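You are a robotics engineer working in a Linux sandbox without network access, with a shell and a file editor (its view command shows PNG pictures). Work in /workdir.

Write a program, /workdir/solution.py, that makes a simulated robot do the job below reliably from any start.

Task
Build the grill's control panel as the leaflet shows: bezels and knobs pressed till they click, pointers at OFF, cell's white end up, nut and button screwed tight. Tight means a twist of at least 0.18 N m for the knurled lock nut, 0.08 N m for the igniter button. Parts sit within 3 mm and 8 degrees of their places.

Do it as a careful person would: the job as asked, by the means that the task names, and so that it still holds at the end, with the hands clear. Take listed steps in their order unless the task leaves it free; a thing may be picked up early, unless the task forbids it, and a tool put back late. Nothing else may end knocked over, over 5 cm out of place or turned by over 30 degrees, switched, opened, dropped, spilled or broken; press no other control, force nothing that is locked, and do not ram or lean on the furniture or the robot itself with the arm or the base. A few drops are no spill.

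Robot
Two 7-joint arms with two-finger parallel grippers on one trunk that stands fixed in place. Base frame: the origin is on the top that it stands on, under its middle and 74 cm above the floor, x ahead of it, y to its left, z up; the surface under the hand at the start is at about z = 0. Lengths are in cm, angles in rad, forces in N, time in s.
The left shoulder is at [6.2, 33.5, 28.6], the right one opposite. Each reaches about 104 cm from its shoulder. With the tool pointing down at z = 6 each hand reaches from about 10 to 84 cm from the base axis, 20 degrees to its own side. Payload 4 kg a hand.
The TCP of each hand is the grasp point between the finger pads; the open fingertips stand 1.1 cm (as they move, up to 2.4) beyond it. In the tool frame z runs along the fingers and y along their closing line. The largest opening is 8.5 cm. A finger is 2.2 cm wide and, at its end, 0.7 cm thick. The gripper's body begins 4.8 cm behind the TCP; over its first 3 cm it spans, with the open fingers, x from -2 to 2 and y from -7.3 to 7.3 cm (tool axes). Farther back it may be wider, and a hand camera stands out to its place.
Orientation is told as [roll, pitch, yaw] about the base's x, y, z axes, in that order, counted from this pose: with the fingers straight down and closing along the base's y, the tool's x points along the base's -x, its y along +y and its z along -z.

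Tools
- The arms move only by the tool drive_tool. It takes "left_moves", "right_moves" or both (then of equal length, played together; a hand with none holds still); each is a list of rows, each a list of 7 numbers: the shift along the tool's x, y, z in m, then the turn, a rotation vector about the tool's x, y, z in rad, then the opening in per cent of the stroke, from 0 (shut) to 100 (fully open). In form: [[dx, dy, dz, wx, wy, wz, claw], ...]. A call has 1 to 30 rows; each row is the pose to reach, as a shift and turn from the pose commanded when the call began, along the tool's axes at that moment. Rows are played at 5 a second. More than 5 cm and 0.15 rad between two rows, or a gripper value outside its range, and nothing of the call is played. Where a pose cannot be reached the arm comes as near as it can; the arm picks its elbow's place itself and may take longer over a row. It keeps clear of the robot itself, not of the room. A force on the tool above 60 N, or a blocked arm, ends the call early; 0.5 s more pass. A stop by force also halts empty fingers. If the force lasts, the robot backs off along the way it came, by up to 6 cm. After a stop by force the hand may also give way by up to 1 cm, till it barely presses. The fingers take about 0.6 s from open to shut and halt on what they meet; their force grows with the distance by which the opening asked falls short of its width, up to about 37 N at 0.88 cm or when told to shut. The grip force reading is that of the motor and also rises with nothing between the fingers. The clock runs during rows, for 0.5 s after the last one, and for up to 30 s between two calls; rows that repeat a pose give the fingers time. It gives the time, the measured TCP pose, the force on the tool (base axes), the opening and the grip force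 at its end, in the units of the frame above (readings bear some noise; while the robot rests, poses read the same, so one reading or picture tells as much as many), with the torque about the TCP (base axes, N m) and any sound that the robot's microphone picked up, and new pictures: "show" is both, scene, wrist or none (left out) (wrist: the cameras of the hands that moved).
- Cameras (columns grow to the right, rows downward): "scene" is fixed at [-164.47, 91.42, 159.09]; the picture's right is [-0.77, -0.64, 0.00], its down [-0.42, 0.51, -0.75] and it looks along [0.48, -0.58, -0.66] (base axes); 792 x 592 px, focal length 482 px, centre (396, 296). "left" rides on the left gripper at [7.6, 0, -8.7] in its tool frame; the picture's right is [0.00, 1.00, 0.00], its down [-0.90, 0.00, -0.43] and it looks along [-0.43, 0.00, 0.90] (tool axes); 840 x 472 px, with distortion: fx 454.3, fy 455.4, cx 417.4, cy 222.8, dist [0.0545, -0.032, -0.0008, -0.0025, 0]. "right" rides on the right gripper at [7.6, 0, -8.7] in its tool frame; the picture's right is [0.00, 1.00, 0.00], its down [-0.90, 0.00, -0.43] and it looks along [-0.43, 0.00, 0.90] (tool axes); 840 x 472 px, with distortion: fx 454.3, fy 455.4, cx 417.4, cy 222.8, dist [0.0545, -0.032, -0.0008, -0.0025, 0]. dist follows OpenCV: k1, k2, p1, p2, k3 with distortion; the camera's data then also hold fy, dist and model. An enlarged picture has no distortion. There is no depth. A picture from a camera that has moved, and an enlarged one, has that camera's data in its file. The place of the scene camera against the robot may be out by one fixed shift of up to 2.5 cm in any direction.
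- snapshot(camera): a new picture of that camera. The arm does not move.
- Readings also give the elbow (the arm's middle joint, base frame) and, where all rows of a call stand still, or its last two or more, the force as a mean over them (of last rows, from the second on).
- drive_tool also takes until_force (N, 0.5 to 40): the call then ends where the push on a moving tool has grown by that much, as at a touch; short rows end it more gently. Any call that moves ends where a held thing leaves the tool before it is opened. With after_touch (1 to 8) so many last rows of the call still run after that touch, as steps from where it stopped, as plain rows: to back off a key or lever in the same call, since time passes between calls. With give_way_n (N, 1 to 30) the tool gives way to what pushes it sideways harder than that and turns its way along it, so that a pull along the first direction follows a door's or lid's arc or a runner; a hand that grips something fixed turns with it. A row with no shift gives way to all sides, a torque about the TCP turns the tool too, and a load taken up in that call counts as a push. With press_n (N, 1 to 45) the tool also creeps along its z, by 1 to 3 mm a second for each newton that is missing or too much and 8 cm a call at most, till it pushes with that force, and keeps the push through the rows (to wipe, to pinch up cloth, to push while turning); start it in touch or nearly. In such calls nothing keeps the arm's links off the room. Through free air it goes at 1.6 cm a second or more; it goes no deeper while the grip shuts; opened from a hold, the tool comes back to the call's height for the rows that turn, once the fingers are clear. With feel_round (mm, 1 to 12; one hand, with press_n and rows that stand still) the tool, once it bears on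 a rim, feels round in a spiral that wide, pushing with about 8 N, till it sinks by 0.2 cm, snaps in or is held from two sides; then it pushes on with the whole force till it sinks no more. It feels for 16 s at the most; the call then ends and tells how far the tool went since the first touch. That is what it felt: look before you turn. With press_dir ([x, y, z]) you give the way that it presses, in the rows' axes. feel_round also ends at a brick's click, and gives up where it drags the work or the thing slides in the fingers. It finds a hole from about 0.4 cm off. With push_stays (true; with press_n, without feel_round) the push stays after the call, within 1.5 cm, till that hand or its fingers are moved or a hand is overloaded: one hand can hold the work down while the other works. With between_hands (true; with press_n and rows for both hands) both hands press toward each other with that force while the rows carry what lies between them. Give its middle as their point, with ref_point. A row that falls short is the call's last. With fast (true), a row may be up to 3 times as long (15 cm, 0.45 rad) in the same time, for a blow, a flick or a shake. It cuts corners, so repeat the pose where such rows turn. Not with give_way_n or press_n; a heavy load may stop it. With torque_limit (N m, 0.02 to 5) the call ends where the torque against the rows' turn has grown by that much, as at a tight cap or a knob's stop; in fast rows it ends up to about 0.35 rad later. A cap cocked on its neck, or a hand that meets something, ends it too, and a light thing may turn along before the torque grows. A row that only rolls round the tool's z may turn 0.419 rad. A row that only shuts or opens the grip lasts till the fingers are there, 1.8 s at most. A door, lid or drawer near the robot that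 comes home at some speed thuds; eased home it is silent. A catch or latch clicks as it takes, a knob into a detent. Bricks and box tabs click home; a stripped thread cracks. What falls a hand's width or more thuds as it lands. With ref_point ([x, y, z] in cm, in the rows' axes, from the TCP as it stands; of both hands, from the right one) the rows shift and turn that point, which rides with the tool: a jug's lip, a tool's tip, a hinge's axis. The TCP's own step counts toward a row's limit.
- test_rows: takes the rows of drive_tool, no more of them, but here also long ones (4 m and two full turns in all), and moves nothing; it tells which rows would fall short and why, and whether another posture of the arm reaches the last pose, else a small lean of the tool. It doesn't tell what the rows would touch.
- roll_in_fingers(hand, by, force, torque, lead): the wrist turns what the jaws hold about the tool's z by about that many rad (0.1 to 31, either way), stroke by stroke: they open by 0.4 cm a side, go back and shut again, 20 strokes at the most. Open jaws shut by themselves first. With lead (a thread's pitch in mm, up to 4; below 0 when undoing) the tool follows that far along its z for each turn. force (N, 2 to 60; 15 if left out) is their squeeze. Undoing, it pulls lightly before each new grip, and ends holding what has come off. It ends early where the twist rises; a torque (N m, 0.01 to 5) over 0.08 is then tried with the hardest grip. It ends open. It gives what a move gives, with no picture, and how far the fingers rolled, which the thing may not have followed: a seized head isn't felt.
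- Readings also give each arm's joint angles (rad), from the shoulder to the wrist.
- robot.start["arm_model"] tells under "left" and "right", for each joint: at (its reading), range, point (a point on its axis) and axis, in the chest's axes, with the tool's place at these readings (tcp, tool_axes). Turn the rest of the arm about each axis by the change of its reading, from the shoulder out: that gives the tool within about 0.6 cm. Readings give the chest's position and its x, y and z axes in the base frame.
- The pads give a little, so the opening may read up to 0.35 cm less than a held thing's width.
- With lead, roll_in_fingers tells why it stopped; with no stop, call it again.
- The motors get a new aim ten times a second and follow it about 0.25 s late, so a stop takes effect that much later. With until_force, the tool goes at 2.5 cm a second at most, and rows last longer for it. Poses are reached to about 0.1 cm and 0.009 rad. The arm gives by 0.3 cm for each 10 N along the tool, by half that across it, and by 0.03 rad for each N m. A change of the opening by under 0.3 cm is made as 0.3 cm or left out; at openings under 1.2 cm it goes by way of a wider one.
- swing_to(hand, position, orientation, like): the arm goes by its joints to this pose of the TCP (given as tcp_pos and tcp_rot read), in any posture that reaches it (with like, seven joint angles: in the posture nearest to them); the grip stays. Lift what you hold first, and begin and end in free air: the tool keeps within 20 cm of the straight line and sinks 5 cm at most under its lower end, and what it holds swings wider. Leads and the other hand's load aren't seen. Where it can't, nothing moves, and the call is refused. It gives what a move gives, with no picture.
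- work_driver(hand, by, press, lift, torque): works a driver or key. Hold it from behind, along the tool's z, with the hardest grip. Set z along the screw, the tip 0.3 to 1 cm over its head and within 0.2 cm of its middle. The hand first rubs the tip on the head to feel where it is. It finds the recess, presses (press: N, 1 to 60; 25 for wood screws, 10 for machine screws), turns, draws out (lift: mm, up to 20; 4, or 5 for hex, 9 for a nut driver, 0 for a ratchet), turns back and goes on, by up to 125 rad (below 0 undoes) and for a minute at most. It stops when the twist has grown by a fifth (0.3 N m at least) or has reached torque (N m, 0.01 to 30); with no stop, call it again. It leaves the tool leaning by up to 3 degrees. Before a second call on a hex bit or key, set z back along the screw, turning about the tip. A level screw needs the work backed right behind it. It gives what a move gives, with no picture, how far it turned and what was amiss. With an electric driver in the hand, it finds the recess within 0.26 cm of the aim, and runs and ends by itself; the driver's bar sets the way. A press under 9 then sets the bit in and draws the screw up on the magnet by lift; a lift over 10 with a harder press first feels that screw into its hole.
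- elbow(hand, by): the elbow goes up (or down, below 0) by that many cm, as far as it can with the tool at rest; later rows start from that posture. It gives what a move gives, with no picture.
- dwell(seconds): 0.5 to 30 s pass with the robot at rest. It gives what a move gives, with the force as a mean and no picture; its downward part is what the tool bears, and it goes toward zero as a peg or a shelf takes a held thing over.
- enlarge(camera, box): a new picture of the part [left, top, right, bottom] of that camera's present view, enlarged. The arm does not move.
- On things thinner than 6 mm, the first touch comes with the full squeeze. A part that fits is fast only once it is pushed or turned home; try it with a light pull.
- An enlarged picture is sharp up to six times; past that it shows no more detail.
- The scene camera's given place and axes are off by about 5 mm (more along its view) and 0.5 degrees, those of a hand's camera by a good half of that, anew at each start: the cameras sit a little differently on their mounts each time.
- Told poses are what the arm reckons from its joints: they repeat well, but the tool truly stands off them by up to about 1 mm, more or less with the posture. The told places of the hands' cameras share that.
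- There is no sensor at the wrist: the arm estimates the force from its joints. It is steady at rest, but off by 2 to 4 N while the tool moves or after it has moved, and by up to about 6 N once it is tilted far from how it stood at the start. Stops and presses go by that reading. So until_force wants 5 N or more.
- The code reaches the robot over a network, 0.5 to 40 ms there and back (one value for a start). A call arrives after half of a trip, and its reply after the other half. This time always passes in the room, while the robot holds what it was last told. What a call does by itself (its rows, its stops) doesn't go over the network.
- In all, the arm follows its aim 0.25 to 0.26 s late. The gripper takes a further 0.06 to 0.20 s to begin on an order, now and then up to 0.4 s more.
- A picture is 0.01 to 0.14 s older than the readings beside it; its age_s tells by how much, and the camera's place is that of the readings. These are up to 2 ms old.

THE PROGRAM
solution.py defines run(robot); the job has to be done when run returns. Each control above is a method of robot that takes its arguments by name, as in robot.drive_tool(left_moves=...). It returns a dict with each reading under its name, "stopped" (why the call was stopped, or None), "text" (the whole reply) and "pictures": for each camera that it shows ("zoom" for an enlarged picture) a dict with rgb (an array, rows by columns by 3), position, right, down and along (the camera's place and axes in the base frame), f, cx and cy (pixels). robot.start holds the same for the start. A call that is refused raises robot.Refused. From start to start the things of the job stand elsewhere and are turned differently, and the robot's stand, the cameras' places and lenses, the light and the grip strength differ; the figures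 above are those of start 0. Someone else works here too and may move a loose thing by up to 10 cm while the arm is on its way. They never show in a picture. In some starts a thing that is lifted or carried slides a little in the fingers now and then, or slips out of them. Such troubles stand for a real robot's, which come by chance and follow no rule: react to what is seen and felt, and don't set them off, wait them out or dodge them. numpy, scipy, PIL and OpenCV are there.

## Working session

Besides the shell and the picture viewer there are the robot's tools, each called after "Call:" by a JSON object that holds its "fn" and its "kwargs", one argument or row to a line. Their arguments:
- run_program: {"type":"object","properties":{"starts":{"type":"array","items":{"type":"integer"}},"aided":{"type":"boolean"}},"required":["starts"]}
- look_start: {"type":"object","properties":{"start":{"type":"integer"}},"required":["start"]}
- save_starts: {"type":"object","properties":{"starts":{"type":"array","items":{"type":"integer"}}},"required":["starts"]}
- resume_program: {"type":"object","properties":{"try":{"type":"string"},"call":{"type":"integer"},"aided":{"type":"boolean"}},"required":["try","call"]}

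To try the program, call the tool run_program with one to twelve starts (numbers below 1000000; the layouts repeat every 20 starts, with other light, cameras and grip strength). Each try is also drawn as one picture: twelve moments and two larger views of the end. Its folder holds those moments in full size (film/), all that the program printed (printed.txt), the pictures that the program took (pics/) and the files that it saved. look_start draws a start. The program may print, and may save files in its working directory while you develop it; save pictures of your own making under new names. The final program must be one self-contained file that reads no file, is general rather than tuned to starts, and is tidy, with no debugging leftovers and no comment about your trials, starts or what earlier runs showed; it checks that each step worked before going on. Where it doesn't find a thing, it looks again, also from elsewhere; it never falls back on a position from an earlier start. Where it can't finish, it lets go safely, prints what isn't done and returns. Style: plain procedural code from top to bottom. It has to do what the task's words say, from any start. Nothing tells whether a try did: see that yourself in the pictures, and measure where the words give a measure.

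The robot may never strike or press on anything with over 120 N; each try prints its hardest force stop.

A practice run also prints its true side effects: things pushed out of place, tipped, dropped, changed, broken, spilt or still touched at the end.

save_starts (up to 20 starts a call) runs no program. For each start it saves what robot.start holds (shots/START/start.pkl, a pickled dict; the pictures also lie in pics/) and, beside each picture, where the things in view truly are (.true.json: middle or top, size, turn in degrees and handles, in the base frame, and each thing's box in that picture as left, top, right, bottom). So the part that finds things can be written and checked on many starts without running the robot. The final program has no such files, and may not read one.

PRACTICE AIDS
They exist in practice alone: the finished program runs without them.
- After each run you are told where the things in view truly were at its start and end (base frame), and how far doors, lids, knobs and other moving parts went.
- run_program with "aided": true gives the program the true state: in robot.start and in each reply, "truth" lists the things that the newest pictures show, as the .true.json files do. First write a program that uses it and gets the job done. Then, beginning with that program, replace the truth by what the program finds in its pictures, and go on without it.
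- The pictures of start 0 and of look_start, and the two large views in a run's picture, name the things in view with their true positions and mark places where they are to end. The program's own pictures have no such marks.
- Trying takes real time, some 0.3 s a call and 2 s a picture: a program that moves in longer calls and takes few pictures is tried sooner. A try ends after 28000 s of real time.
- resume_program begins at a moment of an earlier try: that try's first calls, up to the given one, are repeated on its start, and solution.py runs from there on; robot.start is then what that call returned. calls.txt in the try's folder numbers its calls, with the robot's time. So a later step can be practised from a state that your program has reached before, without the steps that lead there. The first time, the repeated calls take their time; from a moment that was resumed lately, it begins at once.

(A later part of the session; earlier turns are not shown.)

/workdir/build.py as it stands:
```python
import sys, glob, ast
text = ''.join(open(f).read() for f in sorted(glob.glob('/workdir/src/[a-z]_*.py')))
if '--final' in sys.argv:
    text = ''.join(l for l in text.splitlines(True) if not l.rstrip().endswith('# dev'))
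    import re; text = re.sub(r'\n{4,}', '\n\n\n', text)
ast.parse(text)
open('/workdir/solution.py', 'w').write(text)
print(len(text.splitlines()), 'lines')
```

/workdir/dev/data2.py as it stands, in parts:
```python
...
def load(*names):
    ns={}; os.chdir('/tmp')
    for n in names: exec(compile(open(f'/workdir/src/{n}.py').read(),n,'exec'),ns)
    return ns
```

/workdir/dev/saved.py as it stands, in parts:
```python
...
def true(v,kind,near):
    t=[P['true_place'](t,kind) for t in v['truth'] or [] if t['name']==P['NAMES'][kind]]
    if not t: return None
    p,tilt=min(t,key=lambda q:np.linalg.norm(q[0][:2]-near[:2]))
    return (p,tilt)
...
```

```bash
cd /workdir && sed -n 1,260p src/g_work.py
```

```text
# ---------------------------------------------------------------- planning a grasp

YAWS = np.arange(24) * TAU / 24
PITCHES = (0, 0.3, -0.3, 0.5, -0.5, 0.75, -0.75)
HOVER = 9.0


def backed(pose, by):
    return np.array([*(pose[:3] - by * tool_axes(pose)[:, 2]), *pose[3:]])


def grasp_pose(place, grip, yaw, pitch):
    width, height, x, y = grip
    tip = spread(np.array([[x, y, height + 1.1 * abs(math.sin(pitch))]]), place)[0]
    tip[:2] -= math.sin(pitch) * heading(yaw)
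    return backed(np.array([*tip, yaw, pitch]), fingertip(width))


def as_load(thing, width, where):
    """A thing in the hand, from its frame in the tool's.

    The pitch holds it upright but for the tilt that is left; then at is its foot, and turn its yaw against the tool's."""
    lengthwise = abs(where[1, 2]) > 0.7
    upright = 0.0 if lengthwise else math.atan2(where[0, 2], -where[2, 2])
    pitch = upright if -0.8 < upright < 1.2 else float(np.clip(upright, -0.65, 1.15))
    axes, tilt = tool_axes([0, 0, 0, 0, pitch]), TAU / 4 if lengthwise else abs(upright - pitch)
    x, y, _ = axes @ where[:3, 0]
    at = where[:3, 3] - axes[2] * BULK[thing['kind']][0][3] * math.sin(tilt)
    return dict(thing=thing, width=width, frame=where, at=at, pitch=pitch, tilt=tilt, turn=math.atan2(y, x))


def load_of(thing, grip, yaw, pitch):
    pose = grasp_pose(thing['place'], grip, yaw, pitch)
    return as_load(thing, grip[0], np.linalg.inv(tool_frame(pose)) @ frame_of(thing))


def holding_pose(load, point, yaw):
    """The pose at which the load stands upright on this point."""
    pose = np.array([*point[:3], yaw, load['pitch']], float)
    pose[:3] -= tool_axes(pose) @ load['at']
    return pose


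def seat_poses(hand, load, seat):
    """The poses that hold the load in its seat, each with its cost, best first."""
    kind = load['thing']['kind']
    place, posts, above = seat_place(hand, kind, seat), obstacles(load['thing']), PARTS[kind]['entry'] + 4
    yaws = place[3] + (np.array(PARTS[kind]['keyed']) - load['turn'] if 'keyed' in PARTS[kind] else YAWS)
    poses = [holding_pose(load, place, yaw) for yaw in yaws]
    costs = [awkwardness(hand, [pose, raised(pose, above)], load['width'] + 0.9, posts) for pose in poses]
    return [(costs[k], poses[k]) for k in np.argsort(costs) if costs[k] < math.inf]


def ways_round(kind):
    """The tool's yaws against a part at which it can be taken for building in."""
    return np.array(PARTS[kind].get('faces', YAWS))


def seat_costs(kind, seat):
    """For each hand, what the seat costs with the part held each way round."""
    turns = ways_round(kind)
    loads = [load_of(dict(kind=kind, place=np.zeros(4)), PARTS[kind]['grip'], turn, 0) for turn in turns]
    return {hand: np.resize([min([cost for cost, _ in seat_poses(hand, load, seat)] + [60.0])
                             for load in (loads if 'keyed' in PARTS[kind] else loads[:1])], len(turns)) for hand in SIDE}


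def opening_for(thing, width):
    """How far the fingers stand open as they go down; less at a fallen part, which often lies close to others."""
    return width + (0.9 if 'lie' in thing else 1.6)


def grasp_cost(hand, pose, opening, posts):
    return awkwardness(hand, [pose, backed(pose, HOVER)], opening, posts)


def spare_poses(hand, load):
    """Poses that set the load on free bench from where it is easily built in, each with its cost, best first."""
    thing, at_seat = load['thing'], world['seat costs']
    spots, posts, grip = world['bare'][world['bare'][:, 0] > 8][::3], obstacles(thing), PARTS[thing['kind']]['grip']
    avoided = np.vstack([posts] + [(*spot, 7, 3) for _, spot in world['false']])
    aside = cdist(spots, avoided[:, :2]) - avoided[:, 3]
    costs = 8 * ramp((aside - 0.4 * np.minimum(avoided[:, 2], 22)).min(1), 7, 1) + np.where(aside.min(1) < 4, math.inf, 0)
    costs += 0.05 * np.linalg.norm(spots - thing['place'][:2], axis=1) + 6 * ramp(np.abs(spots[:, 1]), 62, 80)
    stretch = {arm: 0.4 * np.maximum(np.abs(np.linalg.norm(spots - shoulder(arm)[:2], axis=1) - 43) - 12, 0) for arm in SIDE}
    order = costs + stretch[hand] + np.min([stretch[arm] + at_seat[arm].min() for arm in SIDE], 0)
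    options = []
    for _ in range(14):
        k = order.argmin()
        order[np.linalg.norm(spots - spots[k], axis=1) < 4] = math.inf
        again = {arm: np.array([grasp_cost(arm, grasp_pose([*spots[k], 0, 0], grip, yaw, 0), grip[0] + 1.6, posts) for yaw in YAWS])
                 for arm in SIDE}
        for yaw in YAWS:
            pose = holding_pose(load, [*spots[k], 0], yaw)
            index = np.round((yaw + load['turn'] + ways_round(thing['kind'])) / YAWS[1]).astype(int) % len(YAWS)
            later = min((again[arm][index] + at_seat[arm]).min() for arm in SIDE) - min(at_seat[arm].min() for arm in SIDE)
            options.append((costs[k] + grasp_cost(hand, pose, load['width'] + 1.6, posts) + min(later, 30), pose))
    return sorted((option for option in options if option[0] < math.inf), key=lambda option: option[0])


def grips_on(thing):
    """The ways to close on a thing: a grip, the tool's yaw and pitch, and a cost that is 0 where it can be built in so."""
    part, turn = PARTS[thing['kind']], thing['place'][3]
    if 'lie' not in thing:
        grips = [(part['grip'], turn + ways_round(thing['kind']), 0)] + ([(part['handle'], YAWS, 2)] if 'handle' in part else [])
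        return [(grip, yaw, pitch, extra + 3 * abs(pitch)) for grip, yaws, extra in grips for pitch in PITCHES for yaw in yaws]
    # A fallen part comes first; the hand takes it from one end, by two upright faces if it can, and swings it up.
    lie, tipped = thing['lie'], abs(thing['lie'][2, 2]) < 0.96
    grips = [(part.get('handle', part['grip']), np.array([0, math.pi]) if tipped else YAWS, -50)]
    floor = max(out_of(lie, filling(SHAPES[thing['kind']]))[:, 2].min() + 0.1, 0.2 - thing['place'][2])
    for (width, x, z), across in zip(part.get('spans', ()), lie[:3, :3].T):
        x, y, z = out_of(lie, np.array([[x, 0, z]]))[0]
        if tipped and abs(across[2]) < 0.24:
            grips.append(((width, max(z - 1, floor), x, y), math.atan2(across[1], across[0]) + np.array(QUARTERS), -52 + 8 * abs(y)))
    loads = [(grip, turn + yaw, pitch, extra, load_of(thing, grip, turn + yaw, pitch))
             for grip, yaws, extra in grips for yaw in yaws for pitch in (*PITCHES, 0.15, -0.15, -0.6, 0.95, 1.1)]
    return [(grip, yaw, pitch, extra + abs(pitch) + 2 * abs(load['pitch']) + 8 * load['tilt'] + 7 * ramp(load['tilt'], 0.3, 0.5))
            for grip, yaw, pitch, extra, load in loads if load['tilt'] < 1.6]


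def grasp_options(kind):
    """Ways to take a part of this kind, best first. In a relay it is only moved to where it is easier to take."""
    at_seat, options = world['seat costs'], []
    for thing, hand in itertools.product(loose(kind), SIDE):
        posts = obstacles(thing)
        for (grip, yaw, pitch, extra), seat_cost in zip(grips_on(thing), itertools.cycle(at_seat[hand])):
            pose = grasp_pose(thing['place'], grip, yaw, pitch)
            cost = grasp_cost(hand, pose, opening_for(thing, grip[0]), posts) + 0.3 * (hand != world['working']) + 3 * thing['failures']
            cost += sum(2 + 3 * (hand == other and math.cos(yaw - tried[3]) > 0) for other, tried in world['tried']
                        if math.dist(pose[:3], tried[:3]) < 0.9 and abs(math.sin(yaw - tried[3])) < 0.5)
            option = dict(thing=thing, hand=hand, grip=grip, yaw=yaw, pitch=pitch)
            if not extra:
                options.append(dict(option, cost=cost + seat_cost, relay=False))
            if kind != 'panel':
                cost += min(at_seat[arm].min() for arm in SIDE) + 5 + 6 * thing['relays'] + extra
                options.append(dict(option, cost=cost, relay=True))
    return sorted((option for option in options if option['cost'] < math.inf), key=lambda option: option['cost'])


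def choose(robot, kind, seat):
    """The best way to take a part that the arm can follow from the grasp to the seat."""
    world['seat costs'] = seat_costs(kind, seat)
    for option in grasp_options(kind)[:150]:
        thing, hand, grip, yaw, pitch = (option[name] for name in ('thing', 'hand', 'grip', 'yaw', 'pitch'))
        pose, load = wound(hand, grasp_pose(thing['place'], grip, yaw, pitch)), load_of(thing, grip, yaw, pitch)
        hover = backed(pose, HOVER)
        use(robot, hand, hover)
        way = route(hand, here(hand), hover, grip[0] + 1.6) + [pose, hover]
        if in_reach(robot, hand, way, grip[0] + 1.6):
            ends = spare_poses(hand, load) if option['relay'] else seat_poses(hand, load, seat)
            ends.sort(key=lambda end: end[0] + 0.3 * abs(twist(hand, end[1]) - twist(hand, pose)))
            for _, end in ends[:6]:
                end = wound(hand, end)
                if in_reach(robot, hand, way + route(hand, hover, raised(end, PARTS[kind]['entry'] + 4), grip[0], load) + [end], grip[0]):
                    log('choose', kind, seat, hand, 'at', thing['place'], 'yaw', yaw, 'pitch', pitch, 'w', grip[0], 'cost', option['cost'], 'relay' if option['relay'] else '', 'end', end)  # dev
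                    return dict(option, end=end)
    return None


# ---------------------------------------------------------------- taking and putting down

def holds(hand, load):
    return abs(reading(hand, 'opening') - load['width']) < min(0.4, 0.5 * load['width'])


def carry(robot, hand, load, goal):
    """True if the hand gets to the goal with its load."""
    return holds(hand, load) and travel(robot, hand, goal, 0, load) and holds(hand, load)


def stand_still(robot, hand, opening, rows=2, **options):
    """Works the fingers, or presses, where the hand is."""
    world['opening'][hand] = opening
    return note(robot.drive_tool(**{hand + '_moves': [[0, 0, 0, 0, 0, 0, claw(opening)]] * rows}, **options))


def let_go(robot, hand, width):
    stand_still(robot, hand, width + 0.9)
    move(robot, hand, [backed(here(hand), HOVER)], width + 0.9)


def forget(thing):
    world['things'] = [other for other in world['things'] if other is not thing]


def seek(robot, hand, thing, near):
    """Looks for a part that has gone from near this place: first from above it, then from all round."""
    forget(thing)
    move(robot, hand, [raised(here(hand), 3), raised(here(hand), max(3, 26 - here(hand)[2]))], reading(hand, 'opening'))
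    stand_still(robot, hand, FULL_OPENING)
    view = look(robot, hand)
    save('dropped_' + thing['kind'], view, kind=thing['kind'], things=[dict(t) for t in world['things']]); log('  truth', [(t['centre'], t['yaw'], t['tilt']) for t in world['now'].get('truth', []) if t['name'] == NAMES[thing['kind']]])  # dev
    list_things(candidates([view], [thing['kind']], (*near[:2], 0), 18), SURE)
    look_again(robot, thing['kind'], near)


def sight(robot, hand, thing):
    """Measures a loose thing in a fresh picture. False if it is not there as it was thought to be."""
    view, kind, before = look(robot, hand), thing['kind'], thing['place']
    if 'lie' in thing:
        share, where = fit_shape([view], kind, frame_of(thing), frame(before[:3], np.eye(3)),
                                 trials(0.4, 0.4, 0.1, 0, 0, 0.1), (0.3, 0.3, 0.1, 0.03, 0.03, 0.1))
        save('sight_fallen', view, kind=kind, thing=dict(thing), where=where); log('  sight fallen', share, (where - frame_of(thing))[:3, 3], [(t['centre'], t['yaw'], t['tilt']) for t in world['now'].get('truth', []) if t['name'] == NAMES[kind] and math.dist(t['centre'][:2], before[:2]) < 6])  # dev
        thing.update(as_fallen(kind, where))
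        place = thing['place'] if share > 0.27 else None
    else:
        place = measure(view, kind, before, kind in world['lost'] or thing['relays'] or thing['failures'])
        save('sight_' + kind, view, kind=kind, guess=before, place=place)  # dev
        log('  sight', kind, place, np.array(view.get('last', (0, 0))[:2]), place is not None and versus_truth(kind, place, True))  # dev
    if place is None:
        world['false'].append((kind, before[:2]))
        seek(robot, hand, thing, before)
        return False
    thing['place'] = place
    turn_counts = 'keyed' in PARTS[kind] or 'lie' in thing
    return np.linalg.norm(place[:2] - before[:2]) < 1.5 and abs(wrap(place[3] - before[3])) * turn_counts < 0.3


def view_across(hand, place):
    """A pose from which the camera takes in the whole panel."""
    poses = [raised(grasp_pose(place, (0, 0, ROW_X, 0), place[3] + side, 0), 21) for side in (0, math.pi)]
    return min(poses, key=lambda pose: awkwardness(hand, [pose], FULL_OPENING, obstacles()))


def take(robot, plan):
    """Grips the thing after a last look at it, and lifts it. Gives the load, or None."""
    thing, hand, grip, yaw, pitch = (plan[name] for name in ('thing', 'hand', 'grip', 'yaw', 'pitch'))
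    opening, planned, large = opening_for(thing, grip[0]), thing['place'], thing['kind'] == 'panel'
    pose = grasp_pose(planned, grip, yaw, pitch)
    world['tried'].append((hand, pose))
    if not travel(robot, hand, view_across(hand, planned) if large else backed(pose, HOVER), FULL_OPENING if large else opening):
        return None
    if not sight(robot, hand, thing):
        return None
    yaw += wrap(thing['place'][3] - planned[3]) * ('faces' in PARTS[thing['kind']] or 'lie' in thing)
    pose = wound(hand, grasp_pose(thing['place'], grip, yaw, pitch))
    if large and not travel(robot, hand, backed(pose, HOVER), opening):
        return None
    pose[3] = here(hand)[3] + wrap(pose[3] - here(hand)[3])
    move(robot, hand, [backed(pose, HOVER - 1)], opening)
    if move(robot, hand, [pose], opening, step=0.8, until_force=8) and settle(robot, hand, pose, opening):
        stand_still(robot, hand, 0)
        gripped = tool_frame(pose) @ frame(into(tool_frame(pose), here(hand)[:3]) * [1, 0, 1], np.eye(3))
        load = as_load(thing, grip[0], np.linalg.inv(gripped) @ frame_of(thing))
        log('  grip', reading(hand, 'opening'), reading(hand, 'grip_force'), here(hand) - pose, reading(hand, 'wrist_force'))  # dev
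        if holds(hand, load):
            world['tried'].pop()
            move(robot, hand, [raised(pose, 1 + 2 * abs(pitch)), raised(backed(pose, HOVER + 4 * large), 2 * abs(pitch))], 0, step=2.5)
            return dict(load, taken=pose)
    log('  NO GRIP', here(hand) - pose, versus_truth(thing['kind'], thing['place']))  # dev
    thing['failures'] += 1
    gone = reading(hand, 'opening') < 0.15
    let_go(robot, hand, opening - 0.9)
    if gone or 'lie' in thing and thing['failures'] > 1:
        world['false'].append((thing['kind'], thing['place'][:2]))
        seek(robot, hand, thing, thing['place'])
    return None
```

```bash
cd /workdir && sed -n 261,520p src/g_work.py
```

```text
def as_held(view, load):
    """The load as the picture shows it to sit in the fingers; as it was gripped, if the picture leaves doubt."""
    kind, tool = load['thing']['kind'], tool_frame(view['tool'])
    where, pads = tool @ load['frame'], tool @ frame([0, 0, fingertip(load['width']) - 1], np.eye(3))
    edges, slides = visible_edges(view, kind, where), trials(0.7, 0, 0.7, 0, 0.3, 0) + [0, 0, 0.4, 0, 0, 0]
    share, found = fit_edges([view], [edges], where, pads, trials(0.2, 0, 0, 0, 0, 0), (0.3, 0.1, 0.05, 0.02, 0.005, 0.01))
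    _, slid = fit_edges([view], [edges], where, pads, slides, (2, 0.1, 2, 0.02, 1, 0.01))
    rival, slid = fit_edges([view], [visible_edges(view, kind, slid)], slid, pads, np.zeros((1, 6)), (1, 0.1, 1, 0.02, 0.5, 0.01))
    view['last'] = (share, rival, into(tool, slid[:3, 3]) - load['at'], as_load(load['thing'], 0, np.linalg.inv(tool) @ slid)['pitch'] - load['pitch'])  # dev
    if rival > share + 0.1:
        share, found = rival, slid
    turn = pointer_turn(view, found) if kind == 'knob' else 0.0
    held = as_load(load['thing'], load['width'], np.linalg.inv(tool) @ found @ place_frame([0, 0, 0, turn or 0.0]))
    t = [true_place(t, kind) for t in world['now'].get('truth', []) if t['name'] == NAMES[kind]]  # dev
    if t: t = min(t, key=lambda q: np.linalg.norm(q[0][:3] - view['tool'][:3])); t = ('truly', into(tool, t[0][:3]) - load['at'], wrap(t[0][3] - view['tool'][3] - load['turn']), 'tilt', t[1])  # dev
    log('  held', held['at'] - load['at'], held['pitch'] - load['pitch'], wrap(held['turn'] - load['turn']), np.array(view['last'][:2]), *t)  # dev
    save('held_' + kind, view, kind=kind, load={k: v for k, v in load.items() if k != 'thing'}, jig=world['jig'])  # dev
    return held if share > 0.33 else load


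def put_down(robot, hand, load, end):
    """Stands the load on the bench at the planned pose. False if it does not get there."""
    thing, point = load['thing'], end[:3] + tool_axes(end) @ load['at']
    if not carry(robot, hand, load, raised(end, HOVER + 4 * (thing['kind'] == 'panel'))):
        return False
    held = as_held(look(robot, hand), load)
    pose = holding_pose(held, point, here(hand)[3])
    move(robot, hand, [[*pose[:2], here(hand)[2], *pose[3:]]], 0)
    move(robot, hand, [raised(pose, 1)], 0, step=1.5, until_force=10)
    if holds(hand, load):
        move(robot, hand, [raised(pose, -0.5)], 0, step=0.2, until_force=6)
    log('  put down', here(hand) - pose)  # dev
    if not holds(hand, load) or here(hand)[2] > pose[2] + 1.0:
        world['false'].append((None, point[:2]))
        return False
    thing['place'] = np.array([*point[:2], 0, pose[3] + held['turn']])
    thing.pop('lie', None)
    let_go(robot, hand, load['width'])
    return True


def set_aside(robot, hand, load, end):
    """Empties the hand: at the planned pose if there is one, or else on free bench. Looks for a load that has slipped out."""
    thing = load['thing']
    for _ in range(4):
        if not holds(hand, load):
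            log('  DROPPED', thing['kind'], here(hand))  # dev
            seek(robot, hand, thing, here(hand))
            return
        if end is None:
            spare = [pose for _, pose in spare_poses(hand, load) if thing['kind'] != 'panel']
            end = next((pose for pose in spare[:12] if in_reach(robot, hand, route(hand, here(hand), pose, 0, load), 0)), load['taken'])
        if put_down(robot, hand, load, end):
            return
        end = None
    move(robot, hand, [raised(here(hand), 1 - here(hand)[2])], 0, step=0.5, until_force=6)
    let_go(robot, hand, load['width'])
    raise Unfinished('a ' + thing['kind'] + ' could not be set down')


# ---------------------------------------------------------------- building in

TIGHT = {'nut': 0.26, 'button': 0.14}
LEAD, ROLL = 2, 2.2
CLICKED = ('bezel', 'knob')


def lower_in(robot, hand, load, place, yaw):
    """Lowers the load into its seat, feeling for it if it stands on the rim. Gives it as it is held once down, or None."""
    def stands_proud():
        return here(hand)[2] - holding_pose(load, place, yaw)[2] > part['rest']

    part, pose = PARTS[load['thing']['kind']], holding_pose(load, place, yaw)
    above = raised(pose, part['entry'] + 0.5)
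    move(robot, hand, [[*pose[:2], here(hand)[2], *pose[3:]]], 0)
    if not (move(robot, hand, [above], 0, step=1.0, until_force=10) and settle(robot, hand, above, 0) and holds(hand, load)):
        log('  NOT ABOVE', here(hand) - above)  # dev
        return None
    move(robot, hand, [raised(pose, -0.3)], 0, step=0.25, until_force=6)
    log('  lowered', here(hand) - pose, reading(hand, 'wrist_force'))  # dev
    for options in ({}, {'feel_round': 4}):
        if stands_proud() and holds(hand, load):
            stand_still(robot, hand, 0, rows=8, press_n=10, **options)
            log('  pressed', options, here(hand) - pose, reading(hand, 'wrist_force'), (world['now']['stopped'] or '')[28:90])  # dev
        if stands_proud() and holds(hand, load):
            load = as_held(look(robot, hand), load)
    return load if holds(hand, load) and not stands_proud() and abs(load['pitch']) < 0.06 else None


def wind_back(robot, hand, kind, foot, by):
    """Opens round the nut or button on this foot and turns back, so that the wrist alone can then roll it by so much."""
    grip = PARTS[kind]['grip']
    pose, opening = grasp_pose([*foot, 0], grip, here(hand)[3], 0), grip[0] + 0.9
    start = np.array([*pose[:3], azimuth(hand, pose) + math.pi + by / 2, 0])
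    stand_still(robot, hand, opening)
    move(robot, hand, [pose, start], opening)
    settle(robot, hand, start, opening)
    straighten(robot, hand)


def screw_tight(robot, hand, load, place):
    """Screws on the nut or the button from a grip on the neck's axis. True if it ran down its thread and is tight."""
    def foot():
        return [*place[:2], max(place[2], top - 0.1 * LEAD * rolled / TAU)]

    kind, top = load['thing']['kind'], (here(hand)[:3] + tool_axes(here(hand)) @ load['at'])[2]
    for _ in range(3):
        rolled, tight = 0.0, False
        while not tight and rolled < 45:
            wind_back(robot, hand, kind, foot(), ROLL)
            if not rolled:
                stand_still(robot, hand, 0)
                stand_still(robot, hand, 0, rows=6, press_n=6)
            reply = note(robot.roll_in_fingers(hand=hand, by=ROLL, lead=LEAD, torque=TIGHT[kind]))
            rolled, tight = rolled + max(reply['fingers rolled'], 1), 'twist' in (reply['stopped'] or '')
            log('  rolled', rolled, reply['stopped'], here(hand), reading(hand, 'joint angles')[2])  # dev
        if rolled > 10:
            return tight
        # So early a stop is a crossed thread.
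        while rolled > -1:
            wind_back(robot, hand, kind, foot(), -ROLL)
            note(robot.roll_in_fingers(hand=hand, by=-ROLL, lead=-LEAD))
            rolled -= ROLL
    return False


def click_home(robot, hand, load, clicks):
    """Presses a bezel or knob till one more click than these is heard: first in the grip, then on its top."""
    kind, pose = load['thing']['kind'], here(hand)
    for force in (14, 22):
        if world['clicks'] == clicks:
            stand_still(robot, hand, 0, rows=6, press_n=force)
            log('  press', force, here(hand) - pose)  # dev
    if world['clicks'] == clicks:
        top, opening = (3.2, 0) if kind == 'knob' else (1.3, 4.4)
        top = pose[2] + (tool_axes(pose) @ load['at'])[2] + top + fingertip(opening)
        stand_still(robot, hand, load['width'] + 0.9)
        move(robot, hand, [[*pose[:2], top + 2.5, pose[3], 0]], load['width'] + 0.9, step=5)
        settle(robot, hand, np.array([*pose[:2], top + 1.5, pose[3], 0]), world['opening'][hand])
        stand_still(robot, hand, opening)
        move(robot, hand, [[*pose[:2], top - 0.8, pose[3], 0]], opening, step=0.25, until_force=6)
        log('  on top', here(hand)[2] - top)  # dev
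        for force in (30, 38, 45):
            if world['clicks'] == clicks:
                stand_still(robot, hand, opening, rows=8, press_n=force)
                log('  press top', force, here(hand)[2] - top)  # dev
        for _ in range(2):
            move(robot, hand, [[*pose[:2], top + 3, pose[3], 0]], opening, step=5)
    return world['clicks'] > clicks


def seen_seated(robot, hand, thing, place):
    """Whether a picture, from here or from the side, shows the part in its seat."""
    start = here(hand)
    for aside in (0, 4, -3):
        if aside:
            pose = raised(start, 5) + [*aside * heading(start[3]), 0, 0, 0]
            if not in_reach(robot, hand, [pose], FULL_OPENING) or gaps(hand_balls(FULL_OPENING), pose, obstacles()).min() < 1:
                continue
            move(robot, hand, [pose], FULL_OPENING)
        view = look(robot, hand)
        share, found = fit_place(view, thing['kind'], place, 0.3, thing)
        miss = np.abs(found - place)
        save('built_' + thing['kind'], view, kind=thing['kind'], place=place, things=[dict(t) for t in world['things']]); log('  seated', thing['kind'], share, found - place, versus_truth(thing['kind'], place, True))  # dev
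        if share > PARTS[thing['kind']]['share'] and miss[:2].max() < 0.35 and abs(wrap(miss[3])) < 0.12:
            return True
    return False


def build_in(robot, hand, load, seat, end):
    """Carries the load to its seat and makes it fast there. False if it is still in the hand, or lost."""
    thing, kind, clicks = load['thing'], load['thing']['kind'], world['clicks']
    part, place = PARTS[kind], seat_place(hand, kind, seat)
    if not carry(robot, hand, load, raised(end, part['entry'] + 4)):
        return False
    held, yaw = as_held(look(robot, hand), load), here(hand)[3]
    if abs(held['pitch']) > 0.035 or np.abs(held['at'] - load['at']).max() > 0.55:
        log('  SLID')  # dev
        return False
    if 'keyed' in part:
        turn = min(part['keyed'], key=lambda turn: abs(wrap(place[3] + turn - held['turn'] - yaw)))
        place, yaw = place + [0, 0, 0, turn], yaw + wrap(place[3] + turn - held['turn'] - yaw)
    fastened = kind in TIGHT or kind in CLICKED
    held = lower_in(robot, hand, held, place, yaw)
    if not held and (holds(hand, load) or fastened):
        move(robot, hand, [raised(here(hand), 3), raised(here(hand), HOVER)], 0, step=1.5)
        return False
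    fast = not fastened or (screw_tight(robot, hand, held, place) if kind in TIGHT else click_home(robot, hand, held, clicks))
    let_go(robot, hand, max(load['width'], reading(hand, 'opening') - 0.9))
    if not fast:
        raise Unfinished('a ' + kind + ' is in its seat but not fast')
    thing['place'], thing['built'] = place, seen_seated(robot, hand, thing, place)
    if fastened and not thing['built']:
        print('A', kind, 'is fast, but the pictures do not confirm how it sits.')
        thing['built'] = True
    return thing['built']


def fill(robot, kind, seat):
    """Builds one part of this kind into this seat."""
    searches, world['leeway'] = 0, LEEWAY
    for _ in range(24):
        pickle.dump(({k: v for k, v in world.items() if k not in ('now', 'dbg')}, kind, seat), open(f"w{world['now']['clock']:07.1f}.pkl", 'wb'))  # dev
        if not loose(kind):
            if searches == 3:
                break
            searches += 1
            look_again(robot, kind)
        plan = choose(robot, kind, seat)
        if plan is None:
            log('  NO PLAN', [t['place'].round(1).tolist() for t in loose(kind)])  # dev
            world['leeway'] += LEEWAY
            world['false'] = [(kind, thing['place'][:2]) for thing in loose(kind)]
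            for thing in loose(kind):
                forget(thing)
            continue
        thing, hand, load = plan['thing'], plan['hand'], take(robot, plan)
        if load and plan['relay']:
            thing['relays'] += 1
            set_aside(robot, hand, load, plan['end'])
        elif load and build_in(robot, hand, load, seat, plan['end']):
            return
        elif load:
            thing['failures'] += 1
            world['false'].append((None, load['taken'][:2]))
            set_aside(robot, hand, load, load['taken'] if thing['failures'] == 1 else None)
    raise Unfinished('no ' + kind + ' could be found and built in')


def run(robot):
    world.update(now={}, clicks=0, wood={}, jig={}, working=None, things=[], posts=np.zeros((0, 4)), false=[], tried=[], lost={},
                 leeway=LEEWAY, mount={hand: np.zeros(6) for hand in SIDE}, opening={hand: FULL_OPENING for hand in SIDE})
    note(robot.start)
    world['shoulders'] = {hand: np.array(robot.start['arm_model'][hand]['point'][0]) * [1, 1, 0] + robot.start['chest position']
                          for hand in SIDE}
    steps = [(kind, seat) for kind, part in PARTS.items() for seat in part['seats']]
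    try:
        survey(robot)
        while steps:
            fill(robot, *steps[0])
            steps.pop(0)
    except (Unfinished, robot.Refused) as why:
        print('Stopped:', why)
        print('Not done:', ', '.join(kind for kind, _ in steps))
    except Exception: import traceback; log(traceback.format_exc()); print('CRASH')  # dev
    if world['working']:
        park(robot, world['working'])
    log('END', len(steps), 'left')  # dev
```

```bash
cd /workdir && cat dev/resume.py; ls runs/035_start87 | head -50; tail -30 runs/035_start87/log.txt; cat /tmp/v7.py
```

```text
"""resume.py RUN CLOCK [STEPS] [FILE..]: builds a solution.py that goes on from a saved world; prints the call to resume from"""
import sys,glob,os,subprocess
run,clock=sys.argv[1],float(sys.argv[2]); n=int(sys.argv[3]) if len(sys.argv)>3 else 99
f=min(glob.glob(f'/workdir/runs/{run}/w0*.pkl'),key=lambda f:abs(float(os.path.basename(f)[1:-4])-clock)); t=float(os.path.basename(f)[1:-4])
subprocess.run(['python3','build.py'],cwd='/workdir')
call=max(int(l.split()[0]) for l in open(f'/workdir/runs/{run}/calls.txt') if float(l.split()[1])<=t+0.06)
open('/workdir/solution.py','a').write(''.join(open(x).read() for x in sys.argv[4:])+f'''

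def run(robot):
    saved, kind, seat = pickle.load(open({f!r}, 'rb'))
    world.update(saved, now={{}})
    note(robot.start)
    steps = [(kind, seat) for kind, part in PARTS.items() for seat in part['seats']]
    steps = steps[steps.index((kind, seat)):][:{n}]
    try:
        if 'seek' in world: seek(robot, world['working'], dict(kind=kind), here(world['working']))
        while steps:
            fill(robot, *steps[0])
            steps.pop(0)
    except (Unfinished, robot.Refused) as why:
        print('Stopped:', why)
    except Exception: import traceback; log(traceback.format_exc()); print('CRASH')
    log('END', len(steps), 'left')
''')
print('try',run,'call',call,'world',f)
calls.txt
film
film.png
log.txt
map.pkl
pics
printed.txt
solution.py
v001_sight_valve.pkl
v002_held_valve.pkl
v003_built_valve.pkl
v004_sight_valve.pkl
v005_held_valve.pkl
v006_sight_valve.pkl
v007_held_valve.pkl
v008_built_valve.pkl
v009_sight_valve.pkl
v010_held_valve.pkl
v011_sight_valve.pkl
v012_held_valve.pkl
v013_built_valve.pkl
v014_sight_valve.pkl
v015_held_valve.pkl
v016_sight_valve.pkl
v017_sight_valve.pkl
v018_held_valve.pkl
v019_built_valve.pkl
v020_sight_module.pkl
v021_held_module.pkl
v022_sight_module.pkl
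v023_held_module.pkl
v024_built_module.pkl
v025_again_panel.pkl
v026_again_panel.pkl
v027_again_panel.pkl
v028_again_panel.pkl
v029_again_panel.pkl
v030_again_panel.pkl
v031_again_panel.pkl
v032_again_panel.pkl
v033_again_panel.pkl
v034_again_panel.pkl
v035_again_panel.pkl
v036_again_panel.pkl
v037_again_panel.pkl
v038_again_panel.pkl
v039_again_panel.pkl
v040_again_panel.pkl
v041_again_panel.pkl
v042_again_panel.pkl
[407]   held [-0.069, 0.035, 0.0] 0.0 0.001 [0.272, 0.309]
[414]   put down [0.036, -0.059, -0.015, 0.0, -0.001]
[432] choose valve (2.9, -18.5) right at [15.023, 12.96, 0.0, 3.227] yaw 6.369 pitch 0 w 2.2 cost 7.578  end [29.983, -24.399, 6.027, 3.14, 0.0]
[437]   sight valve [14.954, 13.071, -0.0, -2.621] [0.984, 0.575] 
[448] choose valve (2.9, -18.5) right at [14.954, 13.071, -0.0, -2.621] yaw -2.621 pitch 0 w 2.2 cost 11.504  end [29.983, -24.399, 6.027, 6.282, 0.0]
[452]   sight valve [14.932, 13.057, -0.0, -2.625] [0.99, 0.644] 
[461]   grip 2.2 50.5 [0.008, -0.047, 0.023, 0.004, 0.0] [0.8, -0.1, -0.9]
[472]   held [0.014, 0.054, -0.001] -0.0 -0.0 [0.809, 0.851]
[477]   lowered [0.019, -0.037, 0.011, -0.002, -0.002] [-0.1, -0.6, 0.3]
[480]   seated valve 0.692 [0.078, -0.014, -0.0, -0.003] 
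[498] choose module (0, 0) left at [63.087, 18.797, 0.0, 4.134] yaw 4.974 pitch -0.3 w 2.05 cost 8.281 relay end [51.781, 27.38, 8.099, 5.236, -0.3]
[502]   sight module [63.149, 18.812, -0.0, -2.151] [0.849, 0.66] 
[509]   grip 2.16 50.8 [0.024, 0.044, 0.081, -0.002, -0.002] [1.0, 0.1, 2.3]
[514]   held [-0.066, -0.054, 0.002] 0.0 0.0 [0.745, 0.711]
[520]   put down [0.024, 0.071, 0.089, -0.003, 0.002]
[531] choose module (0, 0) left at [52.018, 26.968, 0.0, 4.397] yaw 9.11 pitch 0 w 2.8 cost 0.0  end [27.123, -6.021, 6.237, 1.567, 0.0]
[534]   sight module [51.968, 27.1, 0.0, -1.88] [0.993, 0.796] 
[542]   grip 2.79 50.9 [0.012, -0.02, 0.043, -0.008, -0.001] [0.3, 0.4, 0.7]
[547]   held [0.003, -0.019, 0.003] 0.0 -0.0 [0.767, 0.774]
[554]   lowered [0.046, -0.046, 1.337, 0.004, -0.001] [-0.1, -0.2, -0.8]
[556]   pressed {} [0.066, -0.036, -0.023, 0.002, -0.002] [-1.4, 3.8, 7.5] 
[559]   seated module 0.826 [0.047, -0.062, -0.0, -0.001] 
[559]   NO PLAN [[42.5, -6.4, 0.0, -0.0]]
[586] found panel 1.654 [42.387, -6.315, 0.0, 6.252] 
[614]   NO PLAN [[42.4, -6.3, 0.0, 6.3]]
[640] found panel 1.67 [42.406, -6.34, 0.0, 6.252] 
[669]   NO PLAN [[42.4, -6.3, 0.0, 6.3]]
[694] found panel 1.678 [42.411, -6.339, 0.0, 6.253] 
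[722]   NO PLAN [[42.4, -6.3, 0.0, 6.3]]
[728] END 12 left
import sys; sys.path.insert(0,'/workdir/dev')
from saved import *
np.set_printoptions(linewidth=220,suppress=True)
def show(W,x0,x1,y0,y1):
    p=W['posts']; g=np.zeros((y1-y0,x1-x0))
    for x,y,t,r in p:
        if x0<=x<x1 and y0<=y<y1 and r==0: g[int(y)-y0,int(x)-x0]=t
    print('    ',np.arange(x0,x1))
    for k,row in enumerate(g): print('%4d'%(y0+k),row.round().astype(int))
W,kind,seat=pickle.load(open('runs/035_start87/w00559.2.pkl','rb')); P['world'].update(W)
show(W,48,78,-14,2)
t=P['loose']('panel')[0]; posts=P['obstacles'](t)
for yaw in P['QUARTERS']:
    pose=P['grasp_pose'](t['place'],P['PARTS']['panel']['grip'],t['place'][3]+yaw,0); b=P['hand_balls'](1.9)
    for ps in (pose,P['backed'](pose,9)):
        g=P['gaps'](b,ps,posts); k=g.argsort()[:3]; print(ps.round(2),g[k].round(2),b[k].round(1).tolist())
W,kind,seat=pickle.load(open('runs/035_start89/w00843.1.pkl','rb')); show(W,48,78,-14,-2)
```

```bash
cd /workdir && ls runs/035_start87/w*.pkl runs/035_start89/w*.pkl && sed -i 's/w00559.2/w00522.5/' /tmp/v7.py && python3 /tmp/v7.py; cat dev/saved.py
```

```text
runs/035_start87/w00151.0.pkl
runs/035_start87/w00212.2.pkl
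runs/035_start87/w00274.0.pkl
runs/035_start87/w00314.8.pkl
runs/035_start87/w00347.4.pkl
runs/035_start87/w00381.3.pkl
runs/035_start87/w00415.8.pkl
runs/035_start87/w00436.7.pkl
runs/035_start87/w00480.3.pkl
runs/035_start87/w00522.5.pkl
runs/035_start87/w00559.2.pkl
runs/035_start87/w00613.5.pkl
runs/035_start87/w00669.3.pkl
runs/035_start87/w00722.3.pkl
runs/035_start89/w00162.4.pkl
runs/035_start89/w00221.5.pkl
runs/035_start89/w00248.6.pkl
runs/035_start89/w00292.6.pkl
runs/035_start89/w00331.0.pkl
runs/035_start89/w00371.8.pkl
runs/035_start89/w00404.6.pkl
runs/035_start89/w00438.2.pkl
runs/035_start89/w00460.0.pkl
runs/035_start89/w00497.9.pkl
runs/035_start89/w00530.0.pkl
runs/035_start89/w00710.7.pkl
runs/035_start89/w00843.1.pkl
runs/035_start89/w01007.9.pkl
runs/035_start89/w01173.0.pkl
runs/035_start89/w01334.3.pkl
     [48 49 50 51 52 53 54 55 56 57 58 59 60 61 62 63 64 65 66 67 68 69 70 71 72 73 74 75 76 77]
 -14 [ 0  0  0  0  0  0  3  6  6  6 10 10 11 12 13 14 16 17 19 20 22 23 25 26 27 27  0  0  0  0]
 -13 [ 0  0  0  0  0  0  3  5  6  8 10 10 10 12 13 14 16 17 19 20 22 23 25 26 27 27  0  0  0  0]
 -12 [ 0  0  0  0  0  0  4  6  6  8 10 10 10 12 13 14 16 17 19 20 22 23 25 26 27 27  0  0  0  0]
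 -11 [ 0  0  0  0  0  0  4  5  6  8 10 10 10 12 13 14 16 17 19 20 22 23 25 26 27 27  0  0  0  0]
 -10 [ 0  0  0  0  0  0  3  5  5  6 10  9 10 12 13 14 16 17 19 20 22 23 25 26 27 27  0  0  0  0]
  -9 [ 0  0  0  0  0  0  4  5  6 12 12 11 10 12 13 14 16 17 19 20 22 23 25 26 27 27  0  0  0  0]
  -8 [ 0  0  0  0  0  0  4  5  6 12 12  9 10 12 13 14 16 17 19 20 22 23 25 26 27 27  0  0  0  0]
  -7 [ 0  0  0  0  0  0  4  6  6 12 12  9 10 12 13 14 16 17 19 20 22 23 25 26 27 27  0  0  0  0]
  -6 [ 0  0  0  0  0  0  5  6  6 10 12  9 10 12 13 14 16 17 19 20 22 23 25 26 27 27  0  0  0  0]
  -5 [ 0  0  0  0  0  0  4  6  6 10 10  9 10 12 13 14 16 17 19 20 22 23 25 26 27 27  0  0  0  0]
  -4 [ 0  0  0  0  0  0  4  6  6 10 10  9 10 12 13 14 16 17 19 20 22 23 25 26 27 27  0  0  0  0]
  -3 [ 0  0  0  0  0  0  5  6  7 10 10 10 10 12 13 14 16 17 19 20 22 23 25 26 27 27  0  0  0  0]
  -2 [ 0  0  0  0  0  0  4  6  7 10 10 10 10 12 13 14 16 17 19 20 22 23 25 26 27 27  0  0  0  0]
  -1 [ 0  0  0  0  0  0  4  6  7 10 10 11 10 12 13 14 16 17 19 20 22 23 25 26 27 27  0  0  0  0]
   0 [ 0  0  0  0  0  1  3  6  7  8 11 10 12 13 14 16 17 19 20 22 23 25 26 27 27 27  0  0  0  0]
   1 [ 0  0  0  0  0  1  4  6  8  8  9 10 12 13 14 16 17 19 20 22 23 25 26 27 27 27  0  0  0  0]
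[50.74 -6.61  4.25  1.55  0.  ] [-0.59  0.35  0.6 ] [[0.0, -5.0, -8.0, 1.9], [0.0, -2.8, -2.9, 1.5], [0.0, -2.0, -2.1, 1.4]]
[50.74 -6.61 13.25  1.55  0.  ] [3.89 4.08 4.49] [[0.0, -2.8, -2.9, 1.5], [0.0, -2.0, -2.1, 1.4], [0.7, -1.3, 2.0, 0.5]]
[50.74 -6.61  4.25  4.69  0.  ] [-0.59  0.35  0.6 ] [[0.0, 5.0, -8.0, 1.9], [0.0, 2.8, -2.9, 1.5], [0.0, 2.0, -2.1, 1.4]]
[50.74 -6.61 13.25  4.69  0.  ] [3.89 4.08 4.49] [[0.0, 2.8, -2.9, 1.5], [0.0, 2.0, -2.1, 1.4], [-0.7, 1.3, 2.0, 0.5]]
     [48 49 50 51 52 53 54 55 56 57 58 59 60 61 62 63 64 65 66 67 68 69 70 71 72 73 74 75 76 77]
 -14 [ 0  0  0  0  0  0  0  4  6  7  7 10 11 10 12 13 14 16 17 19 20 22 23 25 26 27  0  0  0  0]
 -13 [ 0  0  0  0  0  0  0  4  6  7  7  8 12 10 12 13 14 16 17 19 20 22 23 25 26 27  0  0  0  0]
 -12 [ 0  0  0  0  0  0  0  0  6  7  7  8  9 10 12 13 14 16 17 19 20 22 23 25 26 27  0  0  0  0]
 -11 [ 0  0  0  0  0  0  0  0  6  6  8 10 12 14 12 13 14 16 17 19 20 22 23 25 26 27  0  0  0  0]
 -10 [ 0  0  0  0  0  0  0  0  5  6  8 10 12 10 12 13 14 16 17 19 20 22 23 25 26 27  0  0  0  0]
  -9 [ 0  0  0  0  0  0  0  0  5  8 10 10  9 10 12 13 14 16 17 19 20 22 23 25 26 27  0  0  0  0]
  -8 [ 0  0  0  0  0  0  0  0  5  8  8 10  9 10 12 13 14 16 17 19 20 22 23 25 26 27  0  0  0  0]
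  -7 [ 0  0  0  0  0  0  0  0  8  8  8  9  9 10 12 13 14 16 17 19 20 22 23 25 26 27  0  0  0  0]
  -6 [ 0  0  0  0  0  0  0  0  5  8 10 10  9 10 12 13 14 16 17 19 20 22 23 25 26 27  0  0  0  0]
  -5 [ 0  0  0  0  0  0  0  0  6  6 10 10  9 10 12 13 14 16 17 19 20 22 23 25 26 27  0  0  0  0]
  -4 [ 0  0  0  0  0  0  0  4  6  6 10 10  9 10 12 13 14 16 17 19 20 22 23 25 26 27  0  0  0  0]
  -3 [ 0  0  0  0  0  0  0  1  6  8  9 10 10 10 12 13 14 16 17 19 20 22 23 25 26 27  0  0  0  0]
import pickle, glob, numpy as np, cv2, os, sys, math
def load(*names):
    ns={}; cwd=os.getcwd(); os.chdir('/tmp')
    for f in sorted(glob.glob('/workdir/src/[a-z]_*.py')): exec(compile(open(f).read(),f,'exec'),ns)
    os.chdir(cwd); ns['world']['now']={'clock':0}; ns['world']['jig']={}; ns['world']['leeway']=0.4; ns['save']=lambda *a,**k:None
    return ns
P=load()
def view(f):
    v=pickle.load(open(f,'rb')); v['rgb']=cv2.imdecode(v['rgb'],1); v['file']=f
    use(v); return v
def use(v):
    P['world'].update(mount=v['mount'],wood=v['wood']); P['world']['now']['truth']=v['truth'] or []
def files(tag,runs='0*'): return sorted(glob.glob(f'/workdir/runs/{runs}/v*_{tag}.pkl'))
def true(v,kind,near):
    t=[P['true_place'](t,kind) for t in v['truth'] or [] if t['name']==P['NAMES'][kind]]
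    if not t: return None
    p,tilt=min(t,key=lambda q:np.linalg.norm(q[0][:2]-near[:2]))
    return (p,tilt)
def crop(v,pts,scale=3,pad=20,draw=True,centre=None):
    uv=P['project'](v,pts[:,:3]); a=np.maximum(uv.min(0)-pad,0).astype(int); b=np.minimum(uv.max(0)+pad,v['rgb'].shape[1::-1]).astype(int)
    im=cv2.resize(v['rgb'][a[1]:b[1],a[0]:b[0],::-1],None,fx=scale,fy=scale,interpolation=cv2.INTER_CUBIC)
    im=(255*(im/255)**0.7).astype(np.uint8)
    if draw:
        for u,w in (uv-a+0.5)*scale-0.5: cv2.circle(im,(int(u*16),int(w*16)),20,(0,255,0),-1,cv2.LINE_AA,4)
    return im
def tile(ims,name,cols=4,size=300):
    out=[]
    for im in ims:
        s=size/max(im.shape[:2]); im=cv2.resize(im,None,fx=s,fy=s,interpolation=cv2.INTER_AREA)
        c=np.zeros((size,size,3),np.uint8); c[:im.shape[0],:im.shape[1]]=im[:size,:size]; out.append(c)
    while len(out)%cols: out.append(np.zeros((size,size,3),np.uint8))
    cv2.imwrite(name,np.vstack([np.hstack(out[i:i+cols]) for i in range(0,len(out),cols)]))
def held_outline(v,outline,load=None):
    l=load or v['load']; axes=P['tool_axes'](v['tool'])
    return P['moved'](outline,np.array([*(v['tool'][:3]+axes@l['at']),l['turn']]),axes@P['tool_axes']([0,0,0,0,l['pitch']]).T)
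```

```bash
cd /workdir && ls shots | head -30; ls shots/7 shots/7/pics 2>/dev/null; python3 - <<'E'
import json,glob
for s in (7,9,16,14,17,1):
    for f in glob.glob(f'shots/{s}/pics/*scene*.true.json'):
        d=json.load(open(f))
        items=d if isinstance(d,list) else d.get('things',d)
        for t in items:
            if t['name'] not in ('gas valve','knob bezel','control knob','igniter module','igniter cell','igniter button','knurled lock nut'): print(s,t['name'],{k:v for k,v in t.items() if k not in ('name','box')})
E
```

```text
0
1
10
11
12
13
14
15
16
17
18
19
2
3
4
5
6
7
8
9
shots/7:
pics
start.pkl

shots/7/pics:
000_left.json
000_left.png
000_left.true.json
000_right.json
000_right.png
000_right.true.json
000_scene.json
000_scene.png
000_scene.true.json
7 control panel {'centre': [45.3, -6.4, 1.7], 'size': [48.0, 11.0, 3.3], 'yaw': -91.0, 'tilt': 0, 'foot_top_z': [0.0, 3.3]}
9 control panel {'centre': [45.8, -18.1, 1.7], 'size': [48.0, 11.0, 3.3], 'yaw': -90.0, 'tilt': 0, 'foot_top_z': [0.0, 3.3]}
16 control panel {'centre': [46.4, -5.8, 1.7], 'size': [48.0, 11.0, 3.3], 'yaw': -89.0, 'tilt': 0, 'foot_top_z': [0.0, 3.3]}
16 leaflet {'centre': [64.4, -8.9, 13.3], 'size': [42.0, 19.3, 26.5], 'yaw': -88.0, 'tilt': 0, 'foot_top_z': [0.0, 26.5]}
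16 kebab skewer {'centre': [25.1, 51.4, 9.1], 'size': [1.3, 1.3, 17.0], 'yaw': -90.0, 'tilt': 1, 'foot_top_z': [0.6, 17.6]}
14 control panel {'centre': [35.9, -13.9, 1.7], 'size': [48.0, 11.0, 3.3], 'yaw': -88.0, 'tilt': 0, 'foot_top_z': [0.0, 3.3]}
14 leaflet {'centre': [54.6, -19.6, 13.3], 'size': [42.0, 19.3, 26.5], 'yaw': -90.0, 'tilt': 0, 'foot_top_z': [0.0, 26.5]}
17 control panel {'centre': [39.0, 2.8, 1.7], 'size': [48.0, 11.0, 3.3], 'yaw': -92.0, 'tilt': 0, 'foot_top_z': [0.0, 3.3]}
1 control panel {'centre': [45.3, 4.9, 1.7], 'size': [48.0, 11.0, 3.3], 'yaw': -92.0, 'tilt': 0, 'foot_top_z': [0.0, 3.3]}
1 kebab skewer {'centre': [30.1, 61.6, 9.1], 'size': [1.3, 1.3, 17.0], 'yaw': -90.0, 'tilt': 1, 'foot_top_z': [0.6, 17.6]}
```

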